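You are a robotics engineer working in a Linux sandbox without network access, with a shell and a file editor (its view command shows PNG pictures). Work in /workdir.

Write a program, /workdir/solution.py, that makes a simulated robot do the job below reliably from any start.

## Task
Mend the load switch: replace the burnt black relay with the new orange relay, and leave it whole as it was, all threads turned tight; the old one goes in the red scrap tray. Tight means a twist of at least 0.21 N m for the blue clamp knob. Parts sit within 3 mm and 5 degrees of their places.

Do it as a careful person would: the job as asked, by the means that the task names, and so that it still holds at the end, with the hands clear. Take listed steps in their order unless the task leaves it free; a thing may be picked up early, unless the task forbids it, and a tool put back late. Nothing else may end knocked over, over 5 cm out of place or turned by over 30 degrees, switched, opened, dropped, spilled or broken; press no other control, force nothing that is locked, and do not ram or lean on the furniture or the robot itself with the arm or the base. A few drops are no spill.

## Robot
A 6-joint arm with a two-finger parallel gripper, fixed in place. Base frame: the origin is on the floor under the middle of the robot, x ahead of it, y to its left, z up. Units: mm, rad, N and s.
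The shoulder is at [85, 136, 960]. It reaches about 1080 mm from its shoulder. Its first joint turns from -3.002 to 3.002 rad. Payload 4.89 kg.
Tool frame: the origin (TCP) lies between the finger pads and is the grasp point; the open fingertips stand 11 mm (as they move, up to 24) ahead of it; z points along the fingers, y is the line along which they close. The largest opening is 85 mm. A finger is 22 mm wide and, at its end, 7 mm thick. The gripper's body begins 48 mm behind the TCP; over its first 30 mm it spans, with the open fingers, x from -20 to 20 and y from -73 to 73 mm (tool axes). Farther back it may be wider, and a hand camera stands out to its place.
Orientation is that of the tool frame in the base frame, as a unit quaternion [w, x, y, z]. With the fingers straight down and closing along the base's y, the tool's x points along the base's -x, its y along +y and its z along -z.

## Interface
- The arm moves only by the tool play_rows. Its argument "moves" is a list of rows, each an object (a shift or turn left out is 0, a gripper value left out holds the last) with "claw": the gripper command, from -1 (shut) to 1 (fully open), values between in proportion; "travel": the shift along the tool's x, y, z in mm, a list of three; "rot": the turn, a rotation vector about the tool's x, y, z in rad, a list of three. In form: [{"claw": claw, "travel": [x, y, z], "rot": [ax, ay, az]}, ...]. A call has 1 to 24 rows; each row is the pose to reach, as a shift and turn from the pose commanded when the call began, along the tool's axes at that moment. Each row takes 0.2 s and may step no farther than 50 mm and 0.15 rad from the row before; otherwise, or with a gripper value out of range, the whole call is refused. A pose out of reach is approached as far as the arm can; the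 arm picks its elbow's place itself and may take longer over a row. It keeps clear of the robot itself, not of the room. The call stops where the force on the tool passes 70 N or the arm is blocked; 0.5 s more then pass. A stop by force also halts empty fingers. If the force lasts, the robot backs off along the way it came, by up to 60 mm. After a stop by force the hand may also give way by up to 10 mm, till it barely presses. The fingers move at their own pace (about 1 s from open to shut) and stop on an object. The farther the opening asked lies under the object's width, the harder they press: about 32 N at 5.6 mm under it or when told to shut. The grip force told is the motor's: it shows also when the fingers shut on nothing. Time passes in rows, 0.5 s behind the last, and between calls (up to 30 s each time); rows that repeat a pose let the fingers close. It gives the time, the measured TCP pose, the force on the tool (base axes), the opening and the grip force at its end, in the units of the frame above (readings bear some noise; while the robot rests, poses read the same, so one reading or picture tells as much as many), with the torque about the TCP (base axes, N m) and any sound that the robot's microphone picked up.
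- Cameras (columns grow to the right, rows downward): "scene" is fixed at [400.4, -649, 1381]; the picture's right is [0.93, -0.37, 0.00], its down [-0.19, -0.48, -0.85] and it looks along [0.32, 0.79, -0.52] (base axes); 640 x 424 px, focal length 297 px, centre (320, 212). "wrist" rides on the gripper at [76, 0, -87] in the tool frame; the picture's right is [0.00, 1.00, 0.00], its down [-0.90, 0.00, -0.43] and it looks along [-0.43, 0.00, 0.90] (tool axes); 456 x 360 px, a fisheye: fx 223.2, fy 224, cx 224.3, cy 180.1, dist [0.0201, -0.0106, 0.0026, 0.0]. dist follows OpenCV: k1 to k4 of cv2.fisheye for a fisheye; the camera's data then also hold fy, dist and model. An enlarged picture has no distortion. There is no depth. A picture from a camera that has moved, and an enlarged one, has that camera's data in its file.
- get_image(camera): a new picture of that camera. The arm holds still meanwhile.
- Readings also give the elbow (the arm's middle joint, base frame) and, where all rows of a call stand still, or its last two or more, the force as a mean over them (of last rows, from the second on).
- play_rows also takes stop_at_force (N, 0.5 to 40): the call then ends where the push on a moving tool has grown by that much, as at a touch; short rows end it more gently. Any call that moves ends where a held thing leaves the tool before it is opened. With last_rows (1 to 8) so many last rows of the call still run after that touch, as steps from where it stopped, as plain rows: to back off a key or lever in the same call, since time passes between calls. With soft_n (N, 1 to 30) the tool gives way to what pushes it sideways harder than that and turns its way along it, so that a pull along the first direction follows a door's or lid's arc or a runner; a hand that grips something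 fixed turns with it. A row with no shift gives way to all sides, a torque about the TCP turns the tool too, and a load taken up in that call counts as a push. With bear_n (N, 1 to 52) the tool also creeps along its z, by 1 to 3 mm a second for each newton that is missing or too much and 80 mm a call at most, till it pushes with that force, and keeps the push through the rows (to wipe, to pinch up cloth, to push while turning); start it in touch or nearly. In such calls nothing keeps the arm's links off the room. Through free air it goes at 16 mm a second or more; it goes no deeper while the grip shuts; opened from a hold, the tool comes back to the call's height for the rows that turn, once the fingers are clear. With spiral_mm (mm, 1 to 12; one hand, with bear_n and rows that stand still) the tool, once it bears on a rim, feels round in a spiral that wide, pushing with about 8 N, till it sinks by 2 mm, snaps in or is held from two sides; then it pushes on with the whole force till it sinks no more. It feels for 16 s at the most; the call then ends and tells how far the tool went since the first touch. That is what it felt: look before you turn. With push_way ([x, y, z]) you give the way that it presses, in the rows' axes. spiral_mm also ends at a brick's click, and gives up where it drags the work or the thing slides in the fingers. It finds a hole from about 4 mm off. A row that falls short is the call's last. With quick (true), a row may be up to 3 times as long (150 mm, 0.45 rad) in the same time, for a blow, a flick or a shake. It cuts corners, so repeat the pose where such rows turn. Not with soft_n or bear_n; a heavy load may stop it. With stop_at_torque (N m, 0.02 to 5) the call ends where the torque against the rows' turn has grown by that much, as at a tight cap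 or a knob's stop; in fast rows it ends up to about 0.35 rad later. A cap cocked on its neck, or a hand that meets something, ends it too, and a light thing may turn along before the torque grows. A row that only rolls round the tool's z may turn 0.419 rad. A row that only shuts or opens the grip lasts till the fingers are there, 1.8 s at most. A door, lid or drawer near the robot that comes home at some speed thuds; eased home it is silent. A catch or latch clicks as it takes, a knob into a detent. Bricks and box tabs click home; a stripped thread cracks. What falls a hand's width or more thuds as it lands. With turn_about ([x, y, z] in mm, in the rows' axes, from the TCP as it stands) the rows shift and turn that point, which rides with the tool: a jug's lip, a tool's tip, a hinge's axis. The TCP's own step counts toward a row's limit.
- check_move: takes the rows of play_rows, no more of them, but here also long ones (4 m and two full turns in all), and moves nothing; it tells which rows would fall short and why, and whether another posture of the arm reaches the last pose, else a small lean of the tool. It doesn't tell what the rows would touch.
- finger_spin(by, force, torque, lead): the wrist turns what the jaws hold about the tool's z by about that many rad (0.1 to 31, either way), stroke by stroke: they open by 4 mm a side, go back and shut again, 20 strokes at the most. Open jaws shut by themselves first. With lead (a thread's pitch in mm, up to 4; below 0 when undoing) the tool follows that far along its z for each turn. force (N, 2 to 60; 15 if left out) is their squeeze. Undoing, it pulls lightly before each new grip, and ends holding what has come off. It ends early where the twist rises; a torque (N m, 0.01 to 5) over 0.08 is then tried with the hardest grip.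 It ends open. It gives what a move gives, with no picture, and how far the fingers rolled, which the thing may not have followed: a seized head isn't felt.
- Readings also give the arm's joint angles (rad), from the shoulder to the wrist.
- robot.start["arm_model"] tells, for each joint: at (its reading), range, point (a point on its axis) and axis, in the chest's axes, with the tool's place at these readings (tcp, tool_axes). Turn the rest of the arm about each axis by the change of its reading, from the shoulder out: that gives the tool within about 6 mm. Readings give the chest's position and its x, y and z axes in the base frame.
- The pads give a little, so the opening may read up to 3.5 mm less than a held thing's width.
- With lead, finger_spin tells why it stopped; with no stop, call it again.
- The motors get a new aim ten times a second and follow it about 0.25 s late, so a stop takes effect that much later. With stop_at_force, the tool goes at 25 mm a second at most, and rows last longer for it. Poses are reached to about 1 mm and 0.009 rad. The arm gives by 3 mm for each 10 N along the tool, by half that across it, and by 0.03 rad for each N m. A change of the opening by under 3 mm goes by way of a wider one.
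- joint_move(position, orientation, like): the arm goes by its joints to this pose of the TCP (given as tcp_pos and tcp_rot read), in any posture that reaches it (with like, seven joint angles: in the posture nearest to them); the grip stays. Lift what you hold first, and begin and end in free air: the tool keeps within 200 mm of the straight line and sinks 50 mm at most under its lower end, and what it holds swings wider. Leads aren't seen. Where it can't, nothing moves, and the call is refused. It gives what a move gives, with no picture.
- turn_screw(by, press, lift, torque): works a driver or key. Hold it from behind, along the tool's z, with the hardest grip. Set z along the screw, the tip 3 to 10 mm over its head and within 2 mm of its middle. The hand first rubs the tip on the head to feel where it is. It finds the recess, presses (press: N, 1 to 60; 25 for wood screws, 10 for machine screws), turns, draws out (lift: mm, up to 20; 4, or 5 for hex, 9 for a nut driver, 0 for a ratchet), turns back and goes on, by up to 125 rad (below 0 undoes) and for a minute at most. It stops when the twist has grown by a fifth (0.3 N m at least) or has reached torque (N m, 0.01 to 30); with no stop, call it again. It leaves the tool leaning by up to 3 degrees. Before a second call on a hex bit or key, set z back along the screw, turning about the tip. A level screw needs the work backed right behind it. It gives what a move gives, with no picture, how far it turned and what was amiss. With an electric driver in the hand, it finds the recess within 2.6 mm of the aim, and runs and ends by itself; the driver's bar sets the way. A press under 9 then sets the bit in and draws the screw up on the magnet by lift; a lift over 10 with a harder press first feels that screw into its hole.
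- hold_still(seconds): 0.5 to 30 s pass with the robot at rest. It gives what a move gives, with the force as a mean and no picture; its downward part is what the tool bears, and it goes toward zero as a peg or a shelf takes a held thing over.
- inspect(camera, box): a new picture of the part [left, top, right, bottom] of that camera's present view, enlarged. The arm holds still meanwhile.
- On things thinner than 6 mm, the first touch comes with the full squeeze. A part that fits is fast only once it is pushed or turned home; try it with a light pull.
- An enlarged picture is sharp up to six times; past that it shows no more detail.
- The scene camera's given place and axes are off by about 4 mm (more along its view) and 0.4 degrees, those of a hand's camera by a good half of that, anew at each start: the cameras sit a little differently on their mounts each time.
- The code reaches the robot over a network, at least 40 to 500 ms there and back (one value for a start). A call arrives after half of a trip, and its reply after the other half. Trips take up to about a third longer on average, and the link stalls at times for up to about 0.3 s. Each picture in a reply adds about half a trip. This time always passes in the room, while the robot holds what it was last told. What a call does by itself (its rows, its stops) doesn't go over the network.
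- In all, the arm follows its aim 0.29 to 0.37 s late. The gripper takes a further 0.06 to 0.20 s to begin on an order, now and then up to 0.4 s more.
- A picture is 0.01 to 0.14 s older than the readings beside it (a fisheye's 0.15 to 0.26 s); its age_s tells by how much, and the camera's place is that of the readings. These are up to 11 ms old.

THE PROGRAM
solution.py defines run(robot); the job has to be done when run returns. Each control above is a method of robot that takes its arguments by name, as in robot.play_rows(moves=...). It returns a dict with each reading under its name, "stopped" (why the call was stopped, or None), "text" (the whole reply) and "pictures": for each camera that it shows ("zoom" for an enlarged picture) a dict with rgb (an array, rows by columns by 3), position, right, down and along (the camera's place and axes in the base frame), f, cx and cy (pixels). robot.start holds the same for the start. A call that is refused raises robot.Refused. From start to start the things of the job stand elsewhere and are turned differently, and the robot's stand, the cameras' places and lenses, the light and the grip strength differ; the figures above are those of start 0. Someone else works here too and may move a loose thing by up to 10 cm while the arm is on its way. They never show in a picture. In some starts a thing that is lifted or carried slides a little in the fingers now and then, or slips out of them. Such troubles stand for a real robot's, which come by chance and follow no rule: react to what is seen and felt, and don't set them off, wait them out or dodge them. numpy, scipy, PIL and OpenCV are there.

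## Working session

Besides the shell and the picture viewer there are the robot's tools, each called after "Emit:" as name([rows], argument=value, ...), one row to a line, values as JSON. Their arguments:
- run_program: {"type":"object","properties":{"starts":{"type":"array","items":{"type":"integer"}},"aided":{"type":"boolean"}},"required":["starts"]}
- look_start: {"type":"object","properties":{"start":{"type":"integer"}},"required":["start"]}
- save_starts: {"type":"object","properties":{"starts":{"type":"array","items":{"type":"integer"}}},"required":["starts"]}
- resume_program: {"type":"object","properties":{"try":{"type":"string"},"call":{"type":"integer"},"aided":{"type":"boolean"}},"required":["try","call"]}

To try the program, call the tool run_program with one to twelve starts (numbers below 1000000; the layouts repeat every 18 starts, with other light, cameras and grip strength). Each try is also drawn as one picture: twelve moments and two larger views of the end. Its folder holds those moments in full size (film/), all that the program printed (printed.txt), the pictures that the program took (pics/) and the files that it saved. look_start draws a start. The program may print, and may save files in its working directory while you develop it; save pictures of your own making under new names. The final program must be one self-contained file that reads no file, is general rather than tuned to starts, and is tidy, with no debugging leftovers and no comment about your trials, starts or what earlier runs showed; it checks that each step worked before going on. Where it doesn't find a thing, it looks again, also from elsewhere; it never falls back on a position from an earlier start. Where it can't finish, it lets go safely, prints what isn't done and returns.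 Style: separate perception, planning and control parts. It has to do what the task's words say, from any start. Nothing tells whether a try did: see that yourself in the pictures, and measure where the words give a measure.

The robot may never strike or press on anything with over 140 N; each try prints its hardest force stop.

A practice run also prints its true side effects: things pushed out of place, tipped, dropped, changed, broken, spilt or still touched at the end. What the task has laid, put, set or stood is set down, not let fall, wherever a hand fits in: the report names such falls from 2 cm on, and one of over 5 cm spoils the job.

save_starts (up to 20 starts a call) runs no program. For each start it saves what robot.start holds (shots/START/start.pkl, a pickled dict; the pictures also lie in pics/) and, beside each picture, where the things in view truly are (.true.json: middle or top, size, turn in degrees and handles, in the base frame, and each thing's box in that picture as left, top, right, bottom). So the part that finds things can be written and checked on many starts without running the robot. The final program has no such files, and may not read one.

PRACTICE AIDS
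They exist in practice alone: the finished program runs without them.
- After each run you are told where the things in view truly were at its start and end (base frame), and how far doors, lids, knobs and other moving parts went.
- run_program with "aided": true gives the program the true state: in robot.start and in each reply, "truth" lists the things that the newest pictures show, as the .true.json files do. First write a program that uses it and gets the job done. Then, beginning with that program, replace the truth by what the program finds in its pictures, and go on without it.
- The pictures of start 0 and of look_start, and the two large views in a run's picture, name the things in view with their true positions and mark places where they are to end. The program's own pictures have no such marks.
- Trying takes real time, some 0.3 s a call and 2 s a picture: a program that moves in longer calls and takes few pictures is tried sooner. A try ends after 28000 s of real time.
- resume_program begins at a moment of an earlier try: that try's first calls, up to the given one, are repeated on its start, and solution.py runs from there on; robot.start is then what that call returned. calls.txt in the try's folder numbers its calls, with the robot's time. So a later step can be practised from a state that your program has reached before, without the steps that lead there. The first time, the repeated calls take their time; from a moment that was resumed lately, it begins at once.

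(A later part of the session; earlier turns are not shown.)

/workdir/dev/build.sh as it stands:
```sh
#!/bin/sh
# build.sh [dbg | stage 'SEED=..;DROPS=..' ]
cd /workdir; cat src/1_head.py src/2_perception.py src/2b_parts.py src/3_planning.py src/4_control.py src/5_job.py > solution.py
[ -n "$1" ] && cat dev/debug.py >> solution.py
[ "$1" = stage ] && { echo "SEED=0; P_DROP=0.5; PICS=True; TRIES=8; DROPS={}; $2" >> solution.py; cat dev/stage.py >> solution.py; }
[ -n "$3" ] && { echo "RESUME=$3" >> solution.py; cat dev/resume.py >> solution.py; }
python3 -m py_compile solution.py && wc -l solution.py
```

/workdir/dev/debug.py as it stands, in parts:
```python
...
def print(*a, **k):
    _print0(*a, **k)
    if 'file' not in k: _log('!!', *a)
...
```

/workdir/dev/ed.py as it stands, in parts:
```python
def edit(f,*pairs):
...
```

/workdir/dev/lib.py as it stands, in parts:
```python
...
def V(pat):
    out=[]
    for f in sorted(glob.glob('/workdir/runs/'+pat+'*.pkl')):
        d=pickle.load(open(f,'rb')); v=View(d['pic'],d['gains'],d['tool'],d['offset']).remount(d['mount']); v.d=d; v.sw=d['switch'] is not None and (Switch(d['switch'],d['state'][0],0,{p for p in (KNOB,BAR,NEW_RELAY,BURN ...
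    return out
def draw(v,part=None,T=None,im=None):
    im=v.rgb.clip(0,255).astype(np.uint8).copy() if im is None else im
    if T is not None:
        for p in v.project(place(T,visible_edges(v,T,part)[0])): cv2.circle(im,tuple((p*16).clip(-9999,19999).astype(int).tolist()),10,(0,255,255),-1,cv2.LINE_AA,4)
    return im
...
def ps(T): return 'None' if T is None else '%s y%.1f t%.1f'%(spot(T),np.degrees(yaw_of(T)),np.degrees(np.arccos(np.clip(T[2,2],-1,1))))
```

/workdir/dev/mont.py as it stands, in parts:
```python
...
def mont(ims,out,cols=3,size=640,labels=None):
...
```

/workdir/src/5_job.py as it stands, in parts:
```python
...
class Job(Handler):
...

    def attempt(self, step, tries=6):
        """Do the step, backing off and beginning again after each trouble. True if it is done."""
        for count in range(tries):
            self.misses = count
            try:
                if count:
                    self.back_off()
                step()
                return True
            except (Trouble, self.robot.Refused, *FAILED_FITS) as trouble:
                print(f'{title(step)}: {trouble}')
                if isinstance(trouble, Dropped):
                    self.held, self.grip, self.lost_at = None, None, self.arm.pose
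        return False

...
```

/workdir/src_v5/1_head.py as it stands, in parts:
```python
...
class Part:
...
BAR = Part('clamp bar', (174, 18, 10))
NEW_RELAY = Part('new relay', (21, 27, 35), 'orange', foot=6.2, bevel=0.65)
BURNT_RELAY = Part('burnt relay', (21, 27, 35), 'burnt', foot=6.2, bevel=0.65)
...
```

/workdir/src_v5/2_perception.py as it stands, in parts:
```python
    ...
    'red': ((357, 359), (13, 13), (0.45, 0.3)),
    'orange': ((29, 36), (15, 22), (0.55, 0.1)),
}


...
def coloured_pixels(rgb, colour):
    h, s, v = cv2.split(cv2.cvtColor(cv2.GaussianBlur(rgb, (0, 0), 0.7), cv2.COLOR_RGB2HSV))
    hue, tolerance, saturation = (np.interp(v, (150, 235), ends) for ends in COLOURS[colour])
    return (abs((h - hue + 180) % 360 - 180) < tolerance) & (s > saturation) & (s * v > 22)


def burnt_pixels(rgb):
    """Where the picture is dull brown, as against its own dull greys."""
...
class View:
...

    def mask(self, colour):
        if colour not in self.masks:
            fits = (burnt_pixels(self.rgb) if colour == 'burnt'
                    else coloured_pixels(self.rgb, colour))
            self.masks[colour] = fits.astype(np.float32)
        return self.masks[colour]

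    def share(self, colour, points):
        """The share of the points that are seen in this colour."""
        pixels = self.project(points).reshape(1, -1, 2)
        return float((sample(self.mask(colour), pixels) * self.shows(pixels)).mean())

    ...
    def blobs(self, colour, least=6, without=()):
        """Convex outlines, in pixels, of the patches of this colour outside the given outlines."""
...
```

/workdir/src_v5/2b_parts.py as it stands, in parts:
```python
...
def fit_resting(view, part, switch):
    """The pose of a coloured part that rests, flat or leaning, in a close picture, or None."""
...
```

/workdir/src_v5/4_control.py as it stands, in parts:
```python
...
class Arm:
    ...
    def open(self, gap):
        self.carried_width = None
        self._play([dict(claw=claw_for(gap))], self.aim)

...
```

```bash
cd /workdir; sed -n '/== mount_new_relay/,/== mount_knob/p' runs/032_start112/log.txt | grep -v "fly>move\|back_off" | cut -c1-190 | sed -n 8,100p
```

```text
    refit [434.3 700.7 817.4] y6.1 t0.0
  c99  237.5 close_on>feel n10 [-268.3   37.8   36.1] y-173 e [-0.3 -0.1  0.3] F [-0.1 -1.1 -0.4] M0.03 g 40.2   
  c100  239.1 close_on>shut n2 [-268.3   37.8   36.3] y-173 e [-0.3 -0.1  0.1] F [0.2 0.1 0.5] M0.02 g 26.8   
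  c103  248.6 over_switch>carry n24 [-176.4  -10.   110.5] y-136 e [-54.7  44.7 -30.6] F [-0.2  1.  -0.2] M-0.02 g 0.1   
!! mount new relay: the part slipped out of the fingers
v018_survey []
!! DROP new relay [([-212.0, -15.0, 14.0], 85.0, 90)]
v019_survey []
v020_look_at [('orange ', [437.0, 624.0, 814.0], 40.0, 90), ('blue sp', [404.0, 624.0, 805.0], -79.0, 0)]
    fit_resting [437.4 628.5 805.2] y-159.3 t90.0
  c115  266.7 close_on>open n1 [-219.3  -20.8  130.8] y-158 e [ 0.4 -0.1 -0.6] F [-0.7  0.1  0.9] M0.06 g 39.9   
  c116  268.5 descend>move n5 [-217.9  -20.8   71.3] y-158 e [-0.3 -1.4 -0.7] F [-0.1  0.2  0.4] M-0.03 g 39.9   
  c117  270.4 descend>feel n5 [-218.8  -20.3   48. ] y-158 e [ 0.5 -0.4  0.8] F [0.5 0.8 0.4] M0.00 g 39.9   
v021_close_on [('orange ', [437.0, 624.0, 814.0], 40.0, 90), ('blue sp', [404.0, 624.0, 805.0], -79.0, 0)]
    refit None
!! mount new relay: the new relay is no longer where it was
v022_look_at [('orange ', [437.0, 624.0, 814.0], 40.0, 90), ('blue sp', [404.0, 624.0, 805.0], -79.0, 0)]
    fit_resting [434.2 623.8 821.5] y18.9 t12.1
  c125  289.8 close_on>open n1 [-214.   -17.7  128. ] y-162 e [ 0.7 -0.5  0.5] F [-0.2 -0.6 -1.1] M-0.01 g 47.1   
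  c126  291.7 descend>move n5 [-215.5  -17.2   73.2] y-162 e [1.  0.9 0.1] F [-0.2 -0.5  0.1] M-0.01 g 47.1   
v023_close_on [('orange ', [437.0, 624.0, 814.0], 40.0, 90), ('blue sp', [404.0, 624.0, 805.0], -79.0, 0)]
    refit None
!! mount new relay: the new relay is no longer where it was
v024_look_at [('orange ', [437.0, 624.0, 814.0], 40.0, 90), ('blue sp', [404.0, 624.0, 805.0], -79.0, 0)]
    fit_resting [431.3 621.5 815. ] y26.9 t90.0
  c135  308.4 close_on>open n1 [-210.8  -12.6  130. ] y22 e [-0.4  0.4  1. ] F [ 0.  -0.1 -0.3] M0.01 g 39.7   
  c136  310.3 descend>move n5 [-211.3  -11.6   70.8] y22 e [-0.4 -0.4 -0. ] F [0.  0.8 0.6] M-0.03 g 39.7   
  c137  311.8 descend>feel n3 [-211.3  -11.9   57.8] y22 e [ 0.1 -0.3  1.1] F [-0.1 -0.9 -0.5] M0.01 g 39.7   
v025_close_on [('orange ', [437.0, 624.0, 814.0], 40.0, 90), ('blue sp', [404.0, 624.0, 805.0], -79.0, 0)]
    refit None
!! mount new relay: the new relay is no longer where it was
v026_look_at [('orange ', [437.0, 624.0, 814.0], 40.0, 90), ('blue sp', [404.0, 624.0, 805.0], -79.0, 0)]
    fit_resting [436.8 620.2 812.9] y152.7 t90.0
  c146  329.4 close_on>open n1 [-221.9  -12.8  127. ] y-68 e [-0.4  0.4  0.3] F [-0.8 -0.6 -0.1] M-0.02 g 40.0   
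  c147  331.3 descend>move n5 [-221.7  -12.8   66.6] y-68 e [-0.6  0.4  0.7] F [ 0.1 -0.1 -0.5] M0.01 g 40.0   
  c148  332.8 descend>feel n3 [-222.5  -11.8   53.3] y-68 e [-0.7 -0.3 -0.6] F [ 0.4 -1.3  0.9] M0.03 g 40.0   
v027_close_on [('orange ', [437.0, 624.0, 814.0], 40.0, 90), ('blue sp', [404.0, 624.0, 805.0], -79.0, 0)]
    refit [433.6 624.  823.2] y136.9 t90.0
  c150  334.7 close_on>settle n3 [-226.2  -12.6   53.3] y-68 e [0.2 0.3 0.8] F [-0.1 -0.5  0. ] M0.00 g 40.0   
  c151  337.7 close_on>feel n10 [-226.1  -13.1   31.5] y-69 e [ 4.7  0.8 -1.9] F [-0.2 -0.1  2.4] M-0.01 g 40.0  stopped in row 10: TOUCH 
!! mount new relay: the fingers met something beside the new relay
v028_look_at [('orange ', [438.0, 625.0, 814.0], 29.0, 90), ('blue sp', [406.0, 625.0, 805.0], -79.0, 0)]
    fit_resting [437.6 625.4 813.7] y99.3 t89.9
  c159  354.0 close_on>open n1 [-217.1  -22.   130.3] y-158 e [0.1 0.4 0.3] F [ 0.  -0.4  0.1] M0.00 g 40.1   
  c160  355.9 descend>move n5 [-217.1  -22.2   71. ] y-158 e [-0.1  0.4 -0.4] F [ 0.  -0.5  0. ] M-0.01 g 40.1   
  c161  357.4 descend>feel n3 [-217.4  -22.3   57.5] y-158 e [ 0.4  0.6 -0.1] F [0.  0.1 0.6] M0.01 g 40.1   
v029_close_on [('orange ', [438.0, 625.0, 814.0], 29.0, 90), ('blue sp', [406.0, 625.0, 805.0], -79.0, 0)]
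    refit [438.4 625.4 814.6] y99.1 t89.9
  c163  359.3 close_on>settle n3 [-216.7  -21.6   57.6] y-158 e [ 0.1  0.5 -0. ] F [-0.5 -0.5  0.3] M-0.01 g 40.1   
  c164  362.2 close_on>feel n10 [-216.   -21.8   30.2] y-158 e [ 0.2 -0.2  0.1] F [-0.3 -0.2  0.9] M0.02 g 40.1   
  c165  364.1 close_on>shut n2 [-215.9  -21.8   30.2] y-158 e [ 0.2 -0.3  0.1] F [-0.4  0.6  0.6] M0.02 g 26.6   
  c166  370.4 set_down>carry n24 [-167.6  -82.5   61.1] y-68 e [-0.8 -1.   0.4] F [ 1.8  0.1 -0.5] M-0.02 g 26.6   
  c167  372.1 set_down>carry n4 [-160.5  -91.4   57.7] y-45 e [ 0.7 -0.7  0. ] F [ 0.8 -0.1  0.3] M0.05 g 26.6   
v030_gauge [('orange ', [431.0, 522.0, 848.0], -45.0, 0)]
    fit_held ('[ 1.6  0.  19.4] y180.0 t125.2', '->', '[ 1.4  0.1 19.1] y-179.9 t125.3', 'world', '[430.7 521.  847.9] y135.1 t0.1')
  c169  374.6 set_down>feel n6 [-161.   -92.1   35.7] y-45 e [ 0.   0.  -0.5] F [-0.3 -0.4  0.4] M-0.04 g 26.6   
  c170  377.3 set_down>feel n13 [-160.8  -92.    26.8] y-45 e [ 7.5 -0.1 -5.6] F [0.  0.7 1.1] M-0.01 g 26.6  stopped in row 9: TOUCH 
  c171  378.8 let_go>open n1 [-160.9  -92.1   26.8] y-45 e [-0.   0.1 -0.1] F [-0.1 -0.2  0.1] M-0.03 g 40.1   
v031_look_at [('orange ', [430.0, 522.0, 817.0], -45.0, 0)]
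    fit_resting [429.9 521.5 817.6] y135.1 t0.0
  c177  391.3 close_on>open n1 [-144.5  -91.6  128.2] y-45 e [ 0.4 -0.5  0.3] F [ 0.7 -0.2 -0.9] M-0.02 g 40.1   
  c178  393.2 descend>move n5 [-145.1  -91.4   67.6] y-45 e [-0.3 -0.7  0.9] F [-0.4  0.5  0.5] M0.01 g 40.1   
  c179  394.3 descend>feel n1 [-145.2  -91.2   65.7] y-45 e [-0.3 -0.9  0.6] F [-0.4 -0.2 -0.7] M-0.01 g 40.1   
v032_close_on [('orange ', [430.0, 522.0, 817.0], -45.0, 0)]
    refit [429.5 521.7 817.4] y135.1 t0.0
  c181  396.2 close_on>settle n3 [-145.1  -92.7   65.9] y-45 e [0.1 0.4 0.4] F [ 1.2  0.  -0.6] M0.01 g 40.1   
  c182  399.1 close_on>feel n10 [-145.1  -92.6   37.2] y-45 e [ 0.1  0.2 -0.4] F [ 0.  -0.5  0.2] M0.05 g 40.1   
  c183  401.0 close_on>shut n2 [-145.1  -92.7   37.2] y-45 e [ 0.1  0.4 -0.4] F [0.2 0.4 0.9] M0.02 g 26.9   
  c184  410.1 over_switch>carry n24 [ 17.2 -41.4  80.3] y-45 e [ 0.1 -0.5  0.1] F [-0.3  0.  -1. ] M-0.02 g 26.9   
  c185  413.2 over_switch>carry n7 [24.  -1.1 87.6] y-45 e [ 0.9  1.1 -0.2] F [ 0.3  0.8 -0.2] M-0.01 g 26.9   
v033_over_switch []
    fit_switch [597.4 483.5 800.3] y-45.2 t0.0
v034_gauge [('orange ', [614.0, 466.0, 868.0], -45.0, 0), ('orange ', [637.0, 444.0, 852.0], -45.0, 0)]
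    fit_held ('[-0.2  0.  19.9] y180.0 t179.9', '->', '[-0.4  0.2 20.9] y-179.9 t178.5', 'world', '[613.1 466.3 867. ] y134.8 t1.6')
  c188  415.1 insert>feel n1 [24.  -0.7 87.5] y-45 e [ 0.   0.9 -0.1] F [ 0.4 -0.4 -0.7] M0.00 g 26.9   
  c189  416.4 insert>feel n2 [24.4  0.1 81.9] y-45 e [0.5 0.1 0.5] F [ 0.5  0.2 -0.7] M0.02 g 26.9   
  c190  419.1 insert>feel n12 [23.7 -0.  75.2] y-45 e [-0.4  0.2 -6.8] F [-0.1  1.6  1.3] M0.00 g 26.9  stopped in row 10: TOUCH 
  c191  422.7 insert>bear n6 [22.5  0.1 71.3] y-45 e [-1.1 -0.1  3.9] F [-0.1  1.8  0.8] M0.06 g 26.9 snap stopped in row 6: it sank and bears again, or is held from two sides ['mean force: 
  c192  424.0 insert>bear n2 [22.5  0.1 71.3] y-45 e [0.  0.  0.4] F [-0.5  3.3 -0.4] M0.04 g 26.9   
  c193  426.0 mount_new_relay>bear n6 [22.5  0.1 71.3] y-45 e [-0.  0.  0.] F [-2.6 -0.4  9.4] M0.01 g 26.9   ['mean force: [-2.29, -0.67, 10.58]', "joints allow a turn about the tool's z of
  c194  427.3 mount_new_relay>bear n2 [22.5  0.1 71.3] y-45 e [0.1 0.  4.2] F [0.1 0.6 3.3] M0.03 g 26.9   
  c195  428.6 let_go>open n1 [22.7  0.1 70.3] y-45 e [ 0.2 -0.1  1. ] F [-0.4 -0.5 -0.4] M0.01 g 39.8   
== mount_bar
v035_look_at [('clamp b', [501.0, 422.0, 805.0], -45.0, 0)]
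    fit_bar [501.1 421.9 805.4] y-45.0 t0.4
  c200  436.7 close_on>open n1 [ -23.4 -112.4  128. ] y-45 e [0.8 0.8 0.5] F [ 0.  -0.4 -0.1] M-0.05 g 31.2   
  c201  438.6 descend>move n5 [ -23.5 -112.3   67.3] y-45 e [0.7 0.6 1.2] F [-0.5 -0.4  0.5] M0.02 g 31.2   
  c202  440.7 descend>feel n6 [ -23.9 -111.4   41.7] y-45 e [ 0.3 -0.2  0.4] F [-0.2  0.3 -0.9] M-0.01 g 31.2   
v036_close_on [('clamp b', [501.0, 422.0, 805.0], -45.0, 0)]
    fit_bar [500.9 421.8 805.3] y-45.0 t0.4
    refit [500.9 421.8 805.3] y-45.0 t0.4
  c204  443.1 close_on>feel n6 [ -23.7 -112.2   24.2] y-45 e [0.7 0.2 0.9] F [-0.2 -0.6  0.9] M0.00 g 31.2   
  c205  445.0 close_on>shut n2 [ -23.7 -112.2   24.3] y-45 e [0.6 0.3 0.8] F [ 0.5 -0.1 -0.2] M0.00 g 18.2   
```

```bash
cd /workdir; cat > dev/t20.py <<'E'
exec(open('/workdir/dev/lib.py').read())
vs=[v for v in V('032_start112/v02') if 'look_at' in v.name or 'v021' in v.name]
ims=[]
for v in vs:
    T=fit_resting(v,NEW_RELAY,v.sw) if 'look_at' in v.name else None
    im=draw(v,NEW_RELAY,T)
    cs,_=cv2.findContours(v.mask('orange').astype(np.uint8),cv2.RETR_EXTERNAL,cv2.CHAIN_APPROX_SIMPLE)
    cv2.drawContours(im,cs,-1,(255,0,255),1)
    ims.append(im); print(v.name,ps(T))
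mont(ims,'/workdir/pics/m.png',3,420,[v.name for v in vs])
E
python3 dev/t20.py
```

```text
032_start112/v020_look_at [437.42 628.53 805.18] y-159.3 t90.0
032_start112/v021_close_on None
032_start112/v022_look_at [434.24 623.84 821.55] y18.9 t12.1
032_start112/v024_look_at [431.27 621.54 814.98] y26.9 t90.0
032_start112/v026_look_at [436.8  620.16 812.87] y152.7 t90.0
032_start112/v028_look_at [437.61 625.4  813.75] y99.3 t89.9
```

View /workdir/pics/m.png

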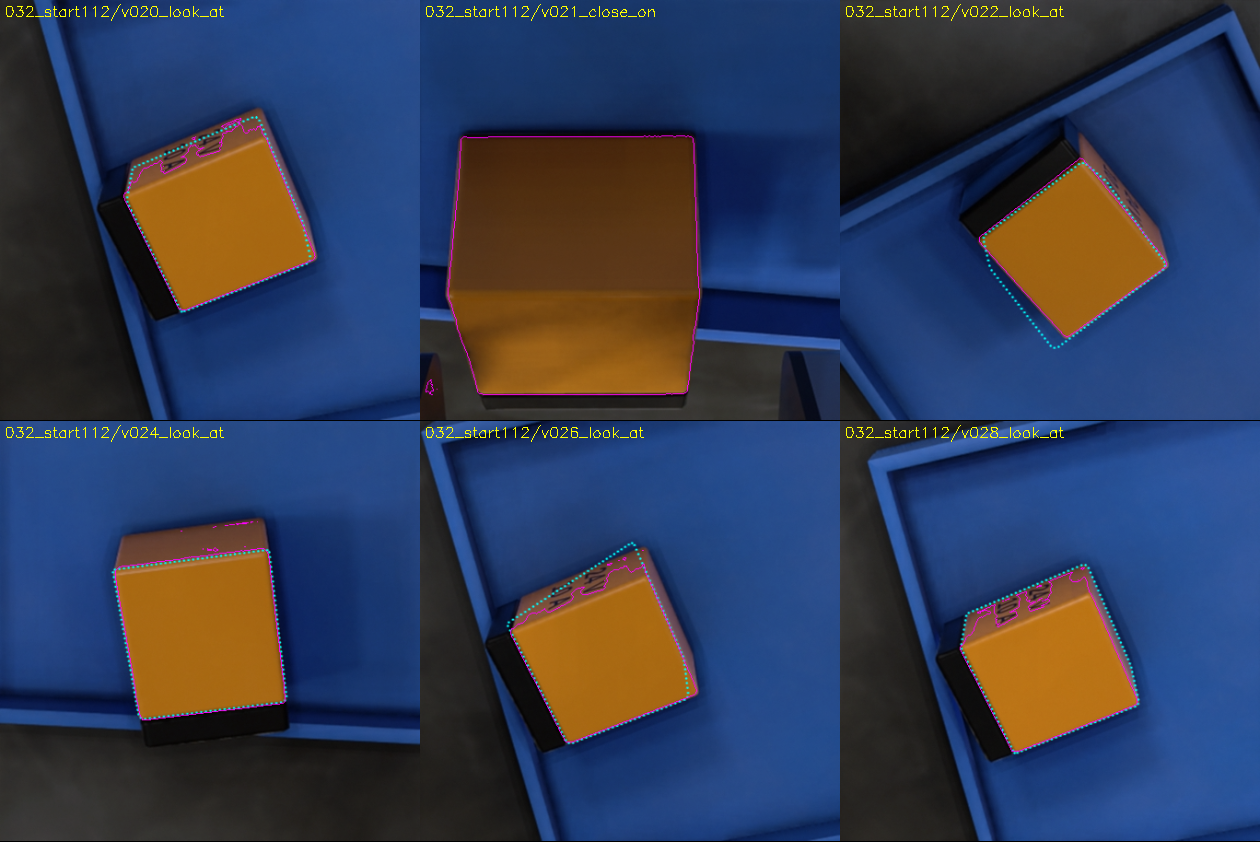

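```bash
cd /workdir; cat dev/t7.py; cat > dev/t21.py <<'E'
exec(open('/workdir/dev/lib.py').read())
vs={v.name[-12:-8]:v for v in V('032_start112/v02') if 'look_at' in v.name}
for k,pts in dict(v020=[(200,133),(240,120),(300,210),(140,260),(120,200),(60,200)],v022=[(255,175),(290,220),(170,190)],v024=[(150,125),(200,115),(250,110),(200,310)],v026=[(205,140),(225,150),(265,255)]).items():
    v=vs[k]; hsv=cv2.cvtColor(cv2.GaussianBlur(v.rgb,(0,0),0.7),cv2.COLOR_RGB2HSV); s=v.rgb.shape[1]/420
    for x,y in pts: print(k,(x,y),v.rgb[int(y*s),int(x*s)].round(),hsv[int(y*s),int(x*s)])
E
python3 dev/t21.py; ls runs | tr '\n' ' ' | sed 's/_start/:/g' | cut -c1-1500
```

```text
# usage: t7.py 'pattern' part [show]  -- fit_resting vs truth
exec(open('/workdir/dev/lib.py').read())
part={'k':KNOB,'n':NEW_RELAY,'b':BURNT_RELAY}[sys.argv[2]]; name={KNOB:'blue clamp',NEW_RELAY:'orange',BURNT_RELAY:'burnt'}[part]
src=open('/workdir/src/2b_parts.py').read(); i=src.index('def fit_resting'); j=src.index('def refit')
exec(src[i:j].replace('    return max(fits','    global FITS; FITS=fits\n    return max(fits'))
ims=[];L=[];n=0;bad=0;M=[]
for pat in sys.argv[1].split(','):
  for v in V(pat):
    ts=[t for t in tr(v,name) if 'centre' in t and t['centre'][2]>700 and v.shows(v.project(t['centre']),60) and min(length(np.array(t['centre'])-spot(T)) for T in v.sw.relays())>4]
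    if not ts or v.d['held'] or (part in v.sw.mounted): continue
    t=ts[0]; P=fit_resting(v,part,v.sw); n+=1
    e=99 if P is None else length(spot(P)-t['centre']); dt=99 if P is None else np.degrees(np.arccos(np.clip(P[2,2],-1,1)))-t['tilt']
    ms=sorted([m for m,_ in FITS],reverse=True); M.append(ms[0])
    wrong=e>3 or abs(dt)>10; bad+=wrong
    if wrong or (len(sys.argv)>3 and t['tilt']>10):
        print(v.name,'BAD' if wrong else 'ok',t['centre'],t['yaw'],t['tilt'],'|',ps(P),'e%.1f'%e,np.array(ms[:3]))
    if wrong: ims.append(draw(v,part,P)); L.append(v.name[4:18]+' t%d'%t['tilt'])
print(n,'views',bad,'bad; merits',np.percentile(M,[0,10,50,90]))
if ims: mont(ims[:12],'/workdir/pics/m.png',4,320,L)
v020 (200, 133) [83. 55. 48.] [10.4   0.39 80.03]
v020 (240, 120) [103.  66.  46.] [ 20.61   0.55 102.83]
v020 (300, 210) [110.  83. 100.] [327.59   0.24 111.76]
v020 (140, 260) [12. 10. 10.] [356.33   0.15  11.87]
v020 (120, 200) [18. 18. 18.] [278.4    0.01  17.97]
v020 (60, 200) [32. 31. 30.] [36.61  0.08 32.29]
v022 (255, 175) [148.  95.  45.] [ 29.03   0.68 147.53]
v022 (290, 220) [164. 104.  37.] [ 31.8    0.77 163.13]
v022 (170, 190) [16. 16. 15.] [31.45  0.05 15.16]
v024 (150, 125) [102.  66.  52.] [ 16.79   0.49 101.71]
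v024 (200, 115) [97. 62. 46.] [17.69  0.51 98.23]
v024 (250, 110) [98. 63. 49.] [17.4   0.51 98.43]
v024 (200, 310) [13. 12. 11.] [21.3   0.16 13.53]
v026 (205, 140) [108.  70.  49.] [ 21.11   0.54 108.66]
v026 (225, 150) [126.  82.  55.] [ 21.69   0.56 125.48]
v026 (265, 255) [169. 105.  21.] [ 33.97   0.88 168.78]
002:1 003:4 004:4 005:4 006:4 007:4 008:4 009:4 010:4 011:0 011:1 011:11 011:12 011:13 011:15 011:2 011:3 011:5 011:6 011:7 011:9 012:12 013:0 014:1 014:12 014:7 015:1 016:10 016:11 016:13 016:15 016:2 016:3 016:8 017:10 017:13 017:2 018:15 018:8 019:108 019:109 019:111 019:112 019:113 019:114 019:115 019:117 019:119 019:122 019:124 019:125 020:109 020:114 020:117 020:124 021:128 021:133 021:139 022:114 022:117 022:128 023:114 023:117 023:128 024:109 024:114 024:117 024:128 025:109 025:114 025:128 026:109 026:114 026:117 026:128 027:109 027:114 027:119 027:128 028:200 028:201 028:202 028:203 028:204 028:205 028:206 028:208 028:210 028:211 028:213 028:214 029:300 029:301 029:302 029:303 029:304 029:305 029:306 029:307 029:308 029:309 029:310 029:311 030:306 031:306 032:108 032:109 032:111 032:112 032:113 032:114 
```

```bash
cd /workdir; sed -i "s/j=src.index('def refit')/j=src.index('def slide_bar')/; s/'    return max(fits','    global FITS; FITS=fits\\\\n    return max(fits'/'    return best(fits','    global FITS; FITS=fits\\\\n    return best(fits'/" dev/t7.py; grep -n "FITS=\|slide_bar" dev/t7.py; P='02[0-8]*/v*look_at,019*/v*look_at,03*/v*look_at'; time python3 dev/t7.py "$P" n
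python3 - <<'E'
exec(open('dev/ed.py').read())
edit('1_head.py',"""NEW_RELAY = Part('new relay', (21, 27, 35), 'orange', foot""","""NEW_RELAY = Part('new relay', (21, 27, 35), 'spare', foot""")
edit('2_perception.py',
"""    'orange': ((29, 36), (15, 22), (0.55, 0.1)),
""","""    'orange': ((29, 36), (15, 22), (0.55, 0.1)),
    'rust': ((357, 357), (38, 38), (0.2, 0.2)),
""",
("""    def mask(self, colour):""","""    def share("""),
'''    def _pixels(self, colour):
        if colour == 'burnt':
            return burnt_pixels(self.rgb)
        if colour != 'spare':
            return coloured_pixels(self.rgb, colour)
        # The spare relay is orange, but its sides look rusty where they mirror the blue tray.
        on_blue = np.zeros(self.rgb.shape[:2], np.uint8)
        for blob in self.blobs('blue', 1000):
            cv2.fillConvexPoly(on_blue, blob.astype(np.int32), 1)
        return np.maximum(self.mask('orange'), self.mask('rust') * on_blue)

    def mask(self, colour):
        if colour not in self.masks:
            self.masks[colour] = self._pixels(colour).astype(np.float32)
        return self.masks[colour]

''')
E
time python3 dev/t7.py "$P" n
```

```text
4:src=open('/workdir/src/2b_parts.py').read(); i=src.index('def fit_resting'); j=src.index('def slide_bar')
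5:exec(src[i:j].replace('    return best(fits','    global FITS; FITS=fits\n    return best(fits'))
024_start109/v025_look_at BAD [619.0, 540.0, 852.0] -46.0 0 | None e99.0 [1.85]
024_start109/v026_look_at BAD [596.0, 564.0, 853.0] -46.0 0 | None e99.0 [1.85]
024_start109/v028_look_at BAD [596.0, 564.0, 853.0] -46.0 0 | None e99.0 [1.85]
024_start109/v029_look_at BAD [596.0, 564.0, 853.0] -46.0 0 | None e99.0 [1.85]
024_start109/v030_look_at BAD [596.0, 564.0, 853.0] -46.0 0 | None e99.0 [1.85]
024_start114/v033_look_at BAD [596.0, 563.0, 852.0] -46.0 0 | [486.7  554.21 818.19] y92.8 t0.0 e114.7 [2.63 2.62 2.19]
024_start114/v034_look_at BAD [596.0, 563.0, 852.0] -46.0 0 | [486.37 554.44 817.76] y92.8 t0.0 e115.2 [2.58 2.58 2.17]
024_start114/v035_look_at BAD [619.0, 539.0, 852.0] -46.0 0 | None e99.0 [1.85]
024_start114/v036_look_at BAD [598.0, 564.0, 852.0] -46.0 0 | None e99.0 [1.85]
024_start114/v038_look_at BAD [598.0, 564.0, 852.0] -46.0 0 | [487.12 554.02 818.17] y92.6 t0.0 e116.4 [2.64 2.64 2.2 ]
024_start114/v039_look_at BAD [599.0, 565.0, 852.0] -46.0 0 | [486.67 554.21 817.8 ] y92.6 t0.0 e117.9 [2.63 2.63 2.21]
024_start114/v040_look_at BAD [599.0, 565.0, 852.0] -46.0 0 | [486.53 554.64 817.52] y92.8 t0.0 e118.1 [2.58 2.57 2.15]
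024_start114/v041_look_at BAD [599.0, 566.0, 852.0] -46.0 0 | [486.42 554.33 817.62] y92.9 t0.0 e118.3 [2.58 2.58 2.17]
024_start114/v042_look_at BAD [599.0, 566.0, 852.0] -46.0 0 | [485.61 555.   816.48] y93.0 t0.0 e119.3 [2.25 2.18 2.06]
024_start114/v043_look_at BAD [599.0, 566.0, 852.0] -46.0 0 | None e99.0 [1.85]
025_start114/v036_look_at BAD [475.0, 557.0, 817.0] 106.0 0 | [475.67 556.29 819.88] y106.1 t0.0 e3.0 [2.5  2.08 2.07]
026_start117/v025_look_at BAD [510.0, 594.0, 850.0] -46.0 81 | [512.76 593.42 854.28] y134.5 t12.5 e5.1 [2.29 2.27 2.24]
027_start128/v020_look_at BAD [674.0, 454.0, 853.0] 135.0 66 | [676.87 460.56 848.55] y-76.4 t99.6 e8.4 [2.37 2.27 2.24]
032_start112/v020_look_at BAD [437.0, 624.0, 814.0] 40.0 90 | [437.42 628.53 805.18] y-159.3 t90.0 e9.9 [2.18 2.17 2.07]
032_start112/v022_look_at BAD [437.0, 624.0, 814.0] 40.0 90 | [434.24 623.84 821.55] y18.9 t12.1 e8.0 [2.03 2.02 1.99]
032_start112/v024_look_at BAD [437.0, 624.0, 814.0] 40.0 90 | [431.27 621.54 814.98] y26.9 t90.0 e6.3 [2.3  2.16 2.03]
032_start112/v026_look_at BAD [437.0, 624.0, 814.0] 40.0 90 | [436.8  620.16 812.87] y152.7 t90.0 e4.0 [2.08 2.03 2.02]
032_start113/v032_look_at BAD [568.0, 630.0, 853.0] 135.0 66 | [570.58 631.97 857.33] y-70.1 t98.8 e5.4 [2.22 2.19 2.18]
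032_start113/v038_look_at BAD [568.0, 630.0, 853.0] 135.0 69 | [571.28 633.36 856.11] y135.5 t110.8 e5.6 [2.45 2.35 2.32]
121 views 24 bad; merits [1.85 2.18 2.49 2.58]
024_start109/v025_look_at BAD [619.0, 540.0, 852.0] -46.0 0 | None e99.0 [1.85]
024_start109/v026_look_at BAD [596.0, 564.0, 853.0] -46.0 0 | None e99.0 [1.85]
024_start109/v028_look_at BAD [596.0, 564.0, 853.0] -46.0 0 | None e99.0 [1.85]
024_start109/v029_look_at BAD [596.0, 564.0, 853.0] -46.0 0 | None e99.0 [1.85]
024_start109/v030_look_at BAD [596.0, 564.0, 853.0] -46.0 0 | None e99.0 [1.85]
024_start114/v033_look_at BAD [596.0, 563.0, 852.0] -46.0 0 | [486.7  554.21 818.19] y92.8 t0.0 e114.7 [2.63 2.62 2.19]
024_start114/v034_look_at BAD [596.0, 563.0, 852.0] -46.0 0 | [486.37 554.44 817.76] y92.8 t0.0 e115.2 [2.58 2.58 2.17]
024_start114/v035_look_at BAD [619.0, 539.0, 852.0] -46.0 0 | None e99.0 [1.85]
024_start114/v036_look_at BAD [598.0, 564.0, 852.0] -46.0 0 | None e99.0 [1.85]
024_start114/v038_look_at BAD [598.0, 564.0, 852.0] -46.0 0 | [487.12 554.02 818.17] y92.6 t0.0 e116.4 [2.64 2.64 2.2 ]
024_start114/v039_look_at BAD [599.0, 565.0, 852.0] -46.0 0 | [486.67 554.21 817.8 ] y92.6 t0.0 e117.9 [2.63 2.63 2.21]
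024_start114/v040_look_at BAD [599.0, 565.0, 852.0] -46.0 0 | [486.53 554.64 817.52] y92.8 t0.0 e118.1 [2.58 2.57 2.15]
024_start114/v041_look_at BAD [599.0, 566.0, 852.0] -46.0 0 | [486.42 554.33 817.62] y92.9 t0.0 e118.3 [2.58 2.58 2.17]
024_start114/v042_look_at BAD [599.0, 566.0, 852.0] -46.0 0 | [485.61 555.   816.48] y93.0 t0.0 e119.3 [2.25 2.18 2.06]
024_start114/v043_look_at BAD [599.0, 566.0, 852.0] -46.0 0 | None e99.0 [1.85]
025_start114/v036_look_at BAD [475.0, 557.0, 817.0] 106.0 0 | [475.67 556.29 819.88] y106.1 t0.0 e3.0 [2.5  2.08 2.07]
026_start117/v025_look_at BAD [510.0, 594.0, 850.0] -46.0 81 | [512.76 593.42 854.28] y134.5 t12.5 e5.1 [2.29 2.27 2.24]
027_start128/v020_look_at BAD [674.0, 454.0, 853.0] 135.0 66 | [676.87 460.56 848.55] y-76.4 t99.6 e8.4 [2.37 2.27 2.24]
032_start113/v032_look_at BAD [568.0, 630.0, 853.0] 135.0 66 | [570.58 631.97 857.33] y-70.1 t98.8 e5.4 [2.22 2.19 2.18]
032_start113/v038_look_at BAD [568.0, 630.0, 853.0] 135.0 69 | [571.28 633.36 856.11] y135.5 t110.8 e5.6 [2.45 2.35 2.32]
121 views 20 bad; merits [1.85 2.22 2.5  2.58]
real	1m36.494s
user	1m33.522s
sys	0m1.782s

real	1m28.441s
user	1m27.329s
sys	0m1.488s
```

```bash
cd /workdir; sed -n '/== remove_bar/,/== pull/p' runs/032_start113/log.txt | grep -v "fly>move\|back_off" | cut -c1-170 | sed -n 8,50p; echo; sed -n '/== mount_bar/,/== mount_knob/p' runs/032_start113/log.txt | grep -v "fly>move\|back_off\|descend\|refit" | cut -c1-170 | head -60
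```

```text
  c66  146.9 close_on>feel n6 [ 1.2 -0.4 94.4] y-45 e [1.2 0.4 0.1] F [ 0.6 -0.3 -0.5] M-0.01 g 24.6   
  c67  148.4 close_on>shut n2 [ 1.1 -0.3 94.5] y-45 e [1.1 0.3 0. ] F [ 0.1  0.8 -0.4] M0.00 g 17.9   
  c68  151.4 draw_off>feel n11 [  0.5  -0.5 119.5] y-45 e [0.5 0.5 0. ] F [ 0.3  0.  -0.3] M0.04 g 17.9   
  c71  158.4 set_down>carry n18 [  2.6 -53.6 125.4] y-45 e [-14.2 -58.5 -79.9] F [-0.8 -0.4 -1.3] M-0.01 g 0.0   
!! remove bar: the part slipped out of the fingers
v011_survey []
!! DROP clamp bar [([-0.0, -31.0, 39.0], 1.0, 0)]
v012_survey []
    fit_bar [539.6 637.5 839.6] y-44.2 t0.0
v013_look_at [('clamp b', [540.0, 639.0, 839.0], -44.0, 0), ('orange ', [546.0, 677.0, 852.0], -45.0, 0), ('burnt b', [578.0, 645.0, 852.0], -45.0, 0)]
    fit_bar [539.2 638.4 839.3] y-44.2 t0.0
  c82  181.8 push_bar_out>open n1 [109.2 -35.1 128.7] y-134 e [ 0.4 -1.3 -0.2] F [ 0.5  0.  -0.5] M-0.01 g 0.1   
  c83  183.5 descend>move n5 [109.8 -35.1  71.1] y-134 e [ 0.4 -1.9  0.8] F [-0.1  0.  -0.6] M0.01 g 0.1   
  c84  185.2 push_bar_out>feel n5 [109.2 -34.4  58.9] y-134 e [-0.4 -1.3  1. ] F [-0.7 -0.4  0.6] M0.01 g 0.1   
  c85  188.7 push_bar_out>feel n21 [ 75.  -35.6  59.2] y-134 e [  0.5 -27.1   0.7] F [-0.2  0.2 -0.1] M-0.02 g 0.1  stopped in row 14: TOUCH 
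  c86  190.0 push_bar_out>move n3 [ 80.4 -34.5  59.3] y-134 e [-1.  -0.5 -0.1] F [0.2 0.  0.6] M0.02 g 0.1   
v014_look_at [('clamp b', [522.0, 657.0, 839.0], -44.0, 0), ('orange ', [523.0, 701.0, 852.0], -45.0, 0), ('orange ', [546.0, 677.0, 852.0], -45.0, 0)]
    fit_bar [521.4 657.1 839.2] y-44.1 t0.0
  c91  199.8 close_on>open n1 [-101.   -31.9  127.4] y-45 e [ 1.  -0.2  1.1] F [-0.2  0.4 -0.2] M0.01 g 24.5   
  c92  201.5 descend>move n5 [-101.2  -30.8   74.5] y-45 e [ 0.8 -1.3  0.8] F [-0.3 -0.3  0.1] M0.00 g 24.5   
v015_close_on []
    fit_bar [521.8 657.2 839.7] y-44.2 t0.0
    refit [521.8 657.2 839.7] y-44.2 t0.0
  c94  203.1 close_on>settle n3 [-102.1  -31.1   75.1] y-45 e [-0.3 -0.7  0.2] F [ 0.  -0.4 -0.5] M0.01 g 24.5   
  c95  205.1 close_on>feel n6 [-101.4  -31.2   59.7] y-45 e [ 0.4 -0.6 -0.4] F [-0.7  0.3 -0.1] M0.00 g 24.5   
  c96  206.6 close_on>shut n2 [-101.7  -31.2   59.6] y-45 e [ 0.1 -0.6 -0.3] F [0.5 0.6 0. ] M0.03 g 18.0   
  c97  211.3 set_down>carry n14 [-72.4 -88.5  52.7] y-45 e [-12.5 -23.6  -6.8] F [ 0.3 -0.1  0.2] M-0.04 g 0.0  stopped in row 11: the held thing left the tool 
!! remove bar: the part slipped out of the fingers
v016_survey []
    fit_bar [509.1 618.1 805.2] y-46.7 t0.0
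v017_look_at [('clamp b', [509.0, 619.0, 805.0], -47.0, 0)]
    fit_bar [508.8 619.  805.4] y-46.9 t0.0
== pull_burnt_relay

== mount_bar
v051_look_at [('clamp b', [509.0, 619.0, 805.0], -47.0, 0)]
    fit_bar [509.1 618.9 805.4] y-46.9 t0.0
  c265  540.2 push_bar_out>open n1 [ 99.3 -73.3 129. ] y-137 e [-0.7  0.9 -0.5] F [ 0.9 -0.1  0.7] M0.01 g 0.1   
  c268  545.9 push_bar_out>feel n5 [ 99.1 -73.6  26.8] y-137 e [-0.3  1.1 -0.8] F [ 0.1 -0.1  0.4] M0.01 g 0.1   
  c269  550.8 push_bar_out>feel n21 [ 38.7 -72.2  27.7] y-137 e [ 0.1  1.5 -1.7] F [ 0.3 -1.1  3.1] M0.01 g 0.1   
  c270  552.2 push_bar_out>move n3 [ 42.4 -72.2  27.7] y-137 e [ 0.1  2.7 -1.7] F [0.3 1.3 2.9] M0.02 g 0.1   
v052_look_at [('clamp b', [480.0, 651.0, 805.0], -47.0, 0)]
    fit_bar [479.5 650.9 805.6] y-46.7 t0.0
!! mount bar: the fingers cannot get at the clamp bar
v053_look_at [('clamp b', [480.0, 651.0, 805.0], -47.0, 0)]
    fit_bar [479.7 650.9 805.4] y-46.6 t0.0
  c279  569.3 push_bar_out>open n1 [ 56.9 -71.1 127.6] y-137 e [-0.7 -0.1  0.9] F [ 0.7 -0.1  0. ] M0.00 g 0.0   
  c282  575.0 push_bar_out>feel n5 [ 57.6 -70.5  25.2] y-137 e [-1.3 -0.8  0.8] F [-0.1  0.2  0.6] M0.05 g 0.0   
  c283  579.9 push_bar_out>feel n21 [ -2.7 -69.   25.2] y-137 e [-1.1 -0.5  0.8] F [0.4 0.4 0. ] M0.01 g 0.0   
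  c284  581.3 push_bar_out>move n3 [  2.5 -69.5  25.2] y-137 e [-0.7 -0.7  0.8] F [ 0.4 -0.4 -0.5] M-0.01 g 0.0   
v054_look_at [('clamp b', [445.0, 687.0, 805.0], -46.0, 0), ('blue cl', [409.0, 677.0, 808.0], 2.0, 0)]
    fit_bar [445.  686.8 805.6] y-45.6 t0.0
  c289  591.0 close_on>open n1 [-166.   -62.8  130.2] y-46 e [-0.  -0.6 -1.7] F [-0.5 -0.4  0.7] M0.02 g 31.3   
v055_close_on []
    fit_bar [445.5 686.5 806. ] y-45.6 t0.0
  c293  596.9 close_on>feel n6 [-165.1  -63.1   26.1] y-46 e [ 0.4 -0.2 -0.4] F [ 0.2 -0.4 -1.1] M-0.01 g 31.3   
  c294  598.4 close_on>shut n2 [-165.1  -63.1   26.2] y-46 e [ 0.4 -0.2 -0.5] F [ 0.4 -0.1  1.6] M-0.02 g 18.1   
  c297  605.2 set_down>carry n21 [-138.1  -75.8   96.8] y-46 e [-89.8 -39.8 -50.6] F [-0.6 -0.2 -0.2] M0.00 g 0.0   
!! mount bar: the part slipped out of the fingers
v056_survey []
!! DROP clamp bar [([-103.0, -70.0, 5.0], -1.0, 0)]
v057_survey []
    fit_bar [439.1 683.6 805.6] y-46.3 t0.0
v058_look_at [('clamp b', [439.0, 684.0, 805.0], -46.0, 0), ('blue cl', [409.0, 677.0, 808.0], 2.0, 0)]
    fit_bar [438.3 684.3 805.5] y-46.3 t0.0
  c308  625.1 close_on>open n1 [-168.6  -68.5  130.4] y-46 e [ 0.3 -0.6 -1.9] F [ 0.4 -0.3  0. ] M0.02 g 31.4   
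v059_close_on []
    fit_bar [439.3 683.9 806.6] y-46.3 t0.0
  c312  630.4 close_on>settle n3 [-168.2  -68.5   41.9] y-46 e [-0.2 -0.2 -0.3] F [-0.1  0.2  0. ] M0.00 g 31.4   
  c313  632.4 close_on>feel n6 [-166.9  -70.2   24.8] y-46 e [1.1 1.4 0.8] F [0.6 0.6 0.2] M0.02 g 31.4   
  c314  634.1 close_on>shut n2 [-167.   -70.3   24.6] y-46 e [1.  1.5 1. ] F [-1.1 -0.4 -0.1] M0.01 g 17.9   
  c315  641.3 set_down>carry n20 [ -47.5 -115.6   43.3] y-45 e [0.2 0.1 1.2] F [ 0.4 -0.8 -0.3] M-0.01 g 17.9   
v060_gauge []
    fit_held ('[63.9  0.  19.6] y0.0 t179.9', '->', '[63.5  0.  18.3] y-0.1 t179.5', 'world', '[491.5 567.4 825.5] y-44.6 t0.9')
  c317  643.4 set_down>feel n4 [ -46.2 -115.1   30.9] y-45 e [ 0.9 -0.4  1. ] F [ 0.4  0.  -0.9] M-0.01 g 17.9   
  c318  645.5 set_down>feel n13 [ -46.8 -115.4   24.7] y-45 e [  0.2  -0.  -10.8] F [-0.9  0.9  0. ] M0.00 g 17.9  stopped in row 8: TOUCH 
  c319  646.9 let_go>open n1 [ -46.6 -115.5   24.7] y-45 e [ 0.2  0.1 -0. ] F [ 0.5  0.3 -0.3] M-0.04 g 31.2   
v061_look_at [('clamp b', [492.0, 567.0, 805.0], -45.0, 0)]
    fit_bar [491.8 567.1 806. ] y-44.8 t0.5
  c324  654.4 close_on>open n1 [  16.4 -115.2  128.9] y-45 e [-0.3 -0.2 -0.4] F [-0.2  0.2 -1.4] M-0.03 g 31.4   
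v062_close_on [('clamp b', [492.0, 567.0, 805.0], -45.0, 0)]
    fit_bar [491.9 567.2 806.1] y-44.8 t0.5
  c328  659.7 close_on>settle n3 [  16.9 -114.6   42.4] y-45 e [ 0.2 -0.7  0.4] F [0.2 0.3 0.4] M0.00 g 31.4   
  c329  661.7 close_on>feel n6 [  17.3 -113.7   25.9] y-45 e [ 0.6 -1.5 -0.4] F [ 0.2  0.5 -0.5] M-0.02 g 31.4   
  c330  663.4 close_on>shut n2 [  17.3 -113.8   26. ] y-45 e [ 0.6 -1.4 -0.5] F [0.8 0.6 0.7] M0.01 g 17.9   
  c331  665.8 over_switch>carry n19 [ 14.2 -99.3  46.1] y-45 e [13.6 99.3 79.3] F [-0.3  0.6  0.4] M0.00 g 0.0  stopped in row 5: the held thing left the tool 
!! mount bar: the part slipped out of the fingers
v063_survey []
    fit_bar [491.5 565.7 805.7] y-44.4 t0.0
v064_look_at [('clamp b', [491.0, 567.0, 805.0], -45.0, 0)]
    fit_bar [491.3 566.6 805.9] y-44.3 t0.0
  c340  691.4 close_on>open n1 [  17.2 -115.4  127.6] y-44 e [ 0.5 -0.7  0.9] F [-0.5  0.3  0.9] M-0.01 g 30.8   
v065_close_on [('clamp b', [491.0, 567.0, 805.0], -45.0, 0)]
    fit_bar [491.  566.6 805.5] y-44.4 t0.0
```

```bash
cd /workdir; sed -n '/== mount_bar/,/== mount_knob/p' runs/032_start112/log.txt | grep -v "fly>move\|back_off\|descend\|refit" | cut -c1-170 | sed -n 7,40p
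```

```text
  c204  443.1 close_on>feel n6 [ -23.7 -112.2   24.2] y-45 e [0.7 0.2 0.9] F [-0.2 -0.6  0.9] M0.00 g 31.2   
  c205  445.0 close_on>shut n2 [ -23.7 -112.2   24.3] y-45 e [0.6 0.3 0.8] F [ 0.5 -0.1 -0.2] M0.00 g 18.2   
  c208  455.2 over_switch>carry n18 [  1.  -22.8 168.4] y-45 e [ -0.   22.8 -44.2] F [ 0.1 -0.3 -0.2] M-0.04 g 0.0   
!! mount bar: the part slipped out of the fingers
v037_survey []
!! DROP clamp bar [([-3.0, -47.0, 39.0], 0.0, 0)]
v038_survey []
    fit_bar [561.9 450.5 839.2] y-44.9 t0.0
v039_look_at [('clamp b', [562.0, 452.0, 839.0], -45.0, 0)]
    fit_bar [561.7 451.6 839.1] y-44.9 t0.0
  c219  477.9 close_on>open n1 [-17.5 -48.2 129. ] y-45 e [ 0.1  0.3 -0.5] F [0.5 0.1 0.3] M0.01 g 24.5   
v040_close_on [('clamp b', [562.0, 452.0, 839.0], -45.0, 0)]
    fit_bar [561.8 451.5 839. ] y-44.9 t0.0
  c222  482.3 close_on>feel n6 [-17.1 -48.2  58.4] y-45 e [0.4 0.4 0.9] F [-0.5 -0.2 -0.6] M0.01 g 24.5   
  c223  483.9 close_on>shut n2 [-17.1 -48.1  58.5] y-45 e [0.3 0.3 0.8] F [-1.9 -0.4  1.3] M0.05 g 18.0   
  c224  488.0 set_down>carry n11 [-31.1 -87.9  51.1] y-45 e [  7.9 -23.7  -6.4] F [-0.5  0.7 -0.1] M0.02 g 0.0  stopped in row 8: the held thing left the tool 
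!! mount bar: the part slipped out of the fingers
v041_survey []
    fit_bar [536.9 444.8 805.2] y-42.1 t0.0
v042_look_at [('clamp b', [537.0, 446.0, 805.0], -42.0, 0)]
    fit_bar [536.7 445.6 805.1] y-42.2 t0.0
  c232  512.4 push_bar_out>open n1 [ 92.  -67.8 128.7] y-132 e [-0.3  0.1 -0.2] F [ 0.  -0.5  0.6] M0.00 g 0.0   
  c235  518.4 push_bar_out>feel n5 [ 92.  -67.2  25.8] y-132 e [-0.9  0.1 -0. ] F [ 0.5 -0.4  0.3] M0.00 g 0.0   
  c236  523.5 push_bar_out>feel n21 [ 32.2 -70.3  26.1] y-132 e [-0.9 -0.1 -0.3] F [-0.2  0.5  0.6] M-0.02 g 0.0   
  c237  525.0 push_bar_out>move n3 [ 36.8 -70.6  26. ] y-132 e [-0.4  0.4 -0.2] F [-0.6  0.4  0.6] M0.00 g 0.0   
v043_look_at [('clamp b', [500.0, 480.0, 805.0], -42.0, 0)]
    fit_bar [500.2 479.9 805. ] y-42.0 t0.0
  c242  535.5 close_on>open n1 [-114.5  -73.5  127.7] y-42 e [ 1.5 -0.7  0.8] F [ 0.  -0.7  0.3] M0.03 g 30.9   
v044_close_on []
    fit_bar [500.  480.2 805.4] y-42.0 t0.0
  c246  541.9 close_on>feel n6 [-116.3  -73.3   25. ] y-42 e [ 0.  -1.   0.2] F [ 0.2 -0.4  0.1] M0.01 g 30.9   
  c247  543.6 close_on>shut n2 [-116.3  -73.3   25. ] y-42 e [ 0.  -1.   0.2] F [-0.5 -0.8  0.2] M0.02 g 18.0   
  c248  549.4 set_down>carry n13 [ -75.3 -111.3   45.1] y-45 e [-1.  -0.4  0.2] F [ 0.   0.1 -0.4] M-0.01 g 18.0   
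v045_gauge []
```

```bash
cd /workdir; python3 - <<'E'
exec(open('dev/ed.py').read())
edit('5_job.py',"def attempt(self, step, tries=6):","def attempt(self, step, tries=8):")
E
dev/build.sh; awk 'length>100' solution.py; tail -5 solution.py; rm -rf src_v6; cp -r src src_v6; cp solution.py solution_v6.py
```

```text
1859 solution.py
    return step.__name__.replace('_', ' ')


def run(robot):
    Job(robot).mend()
```

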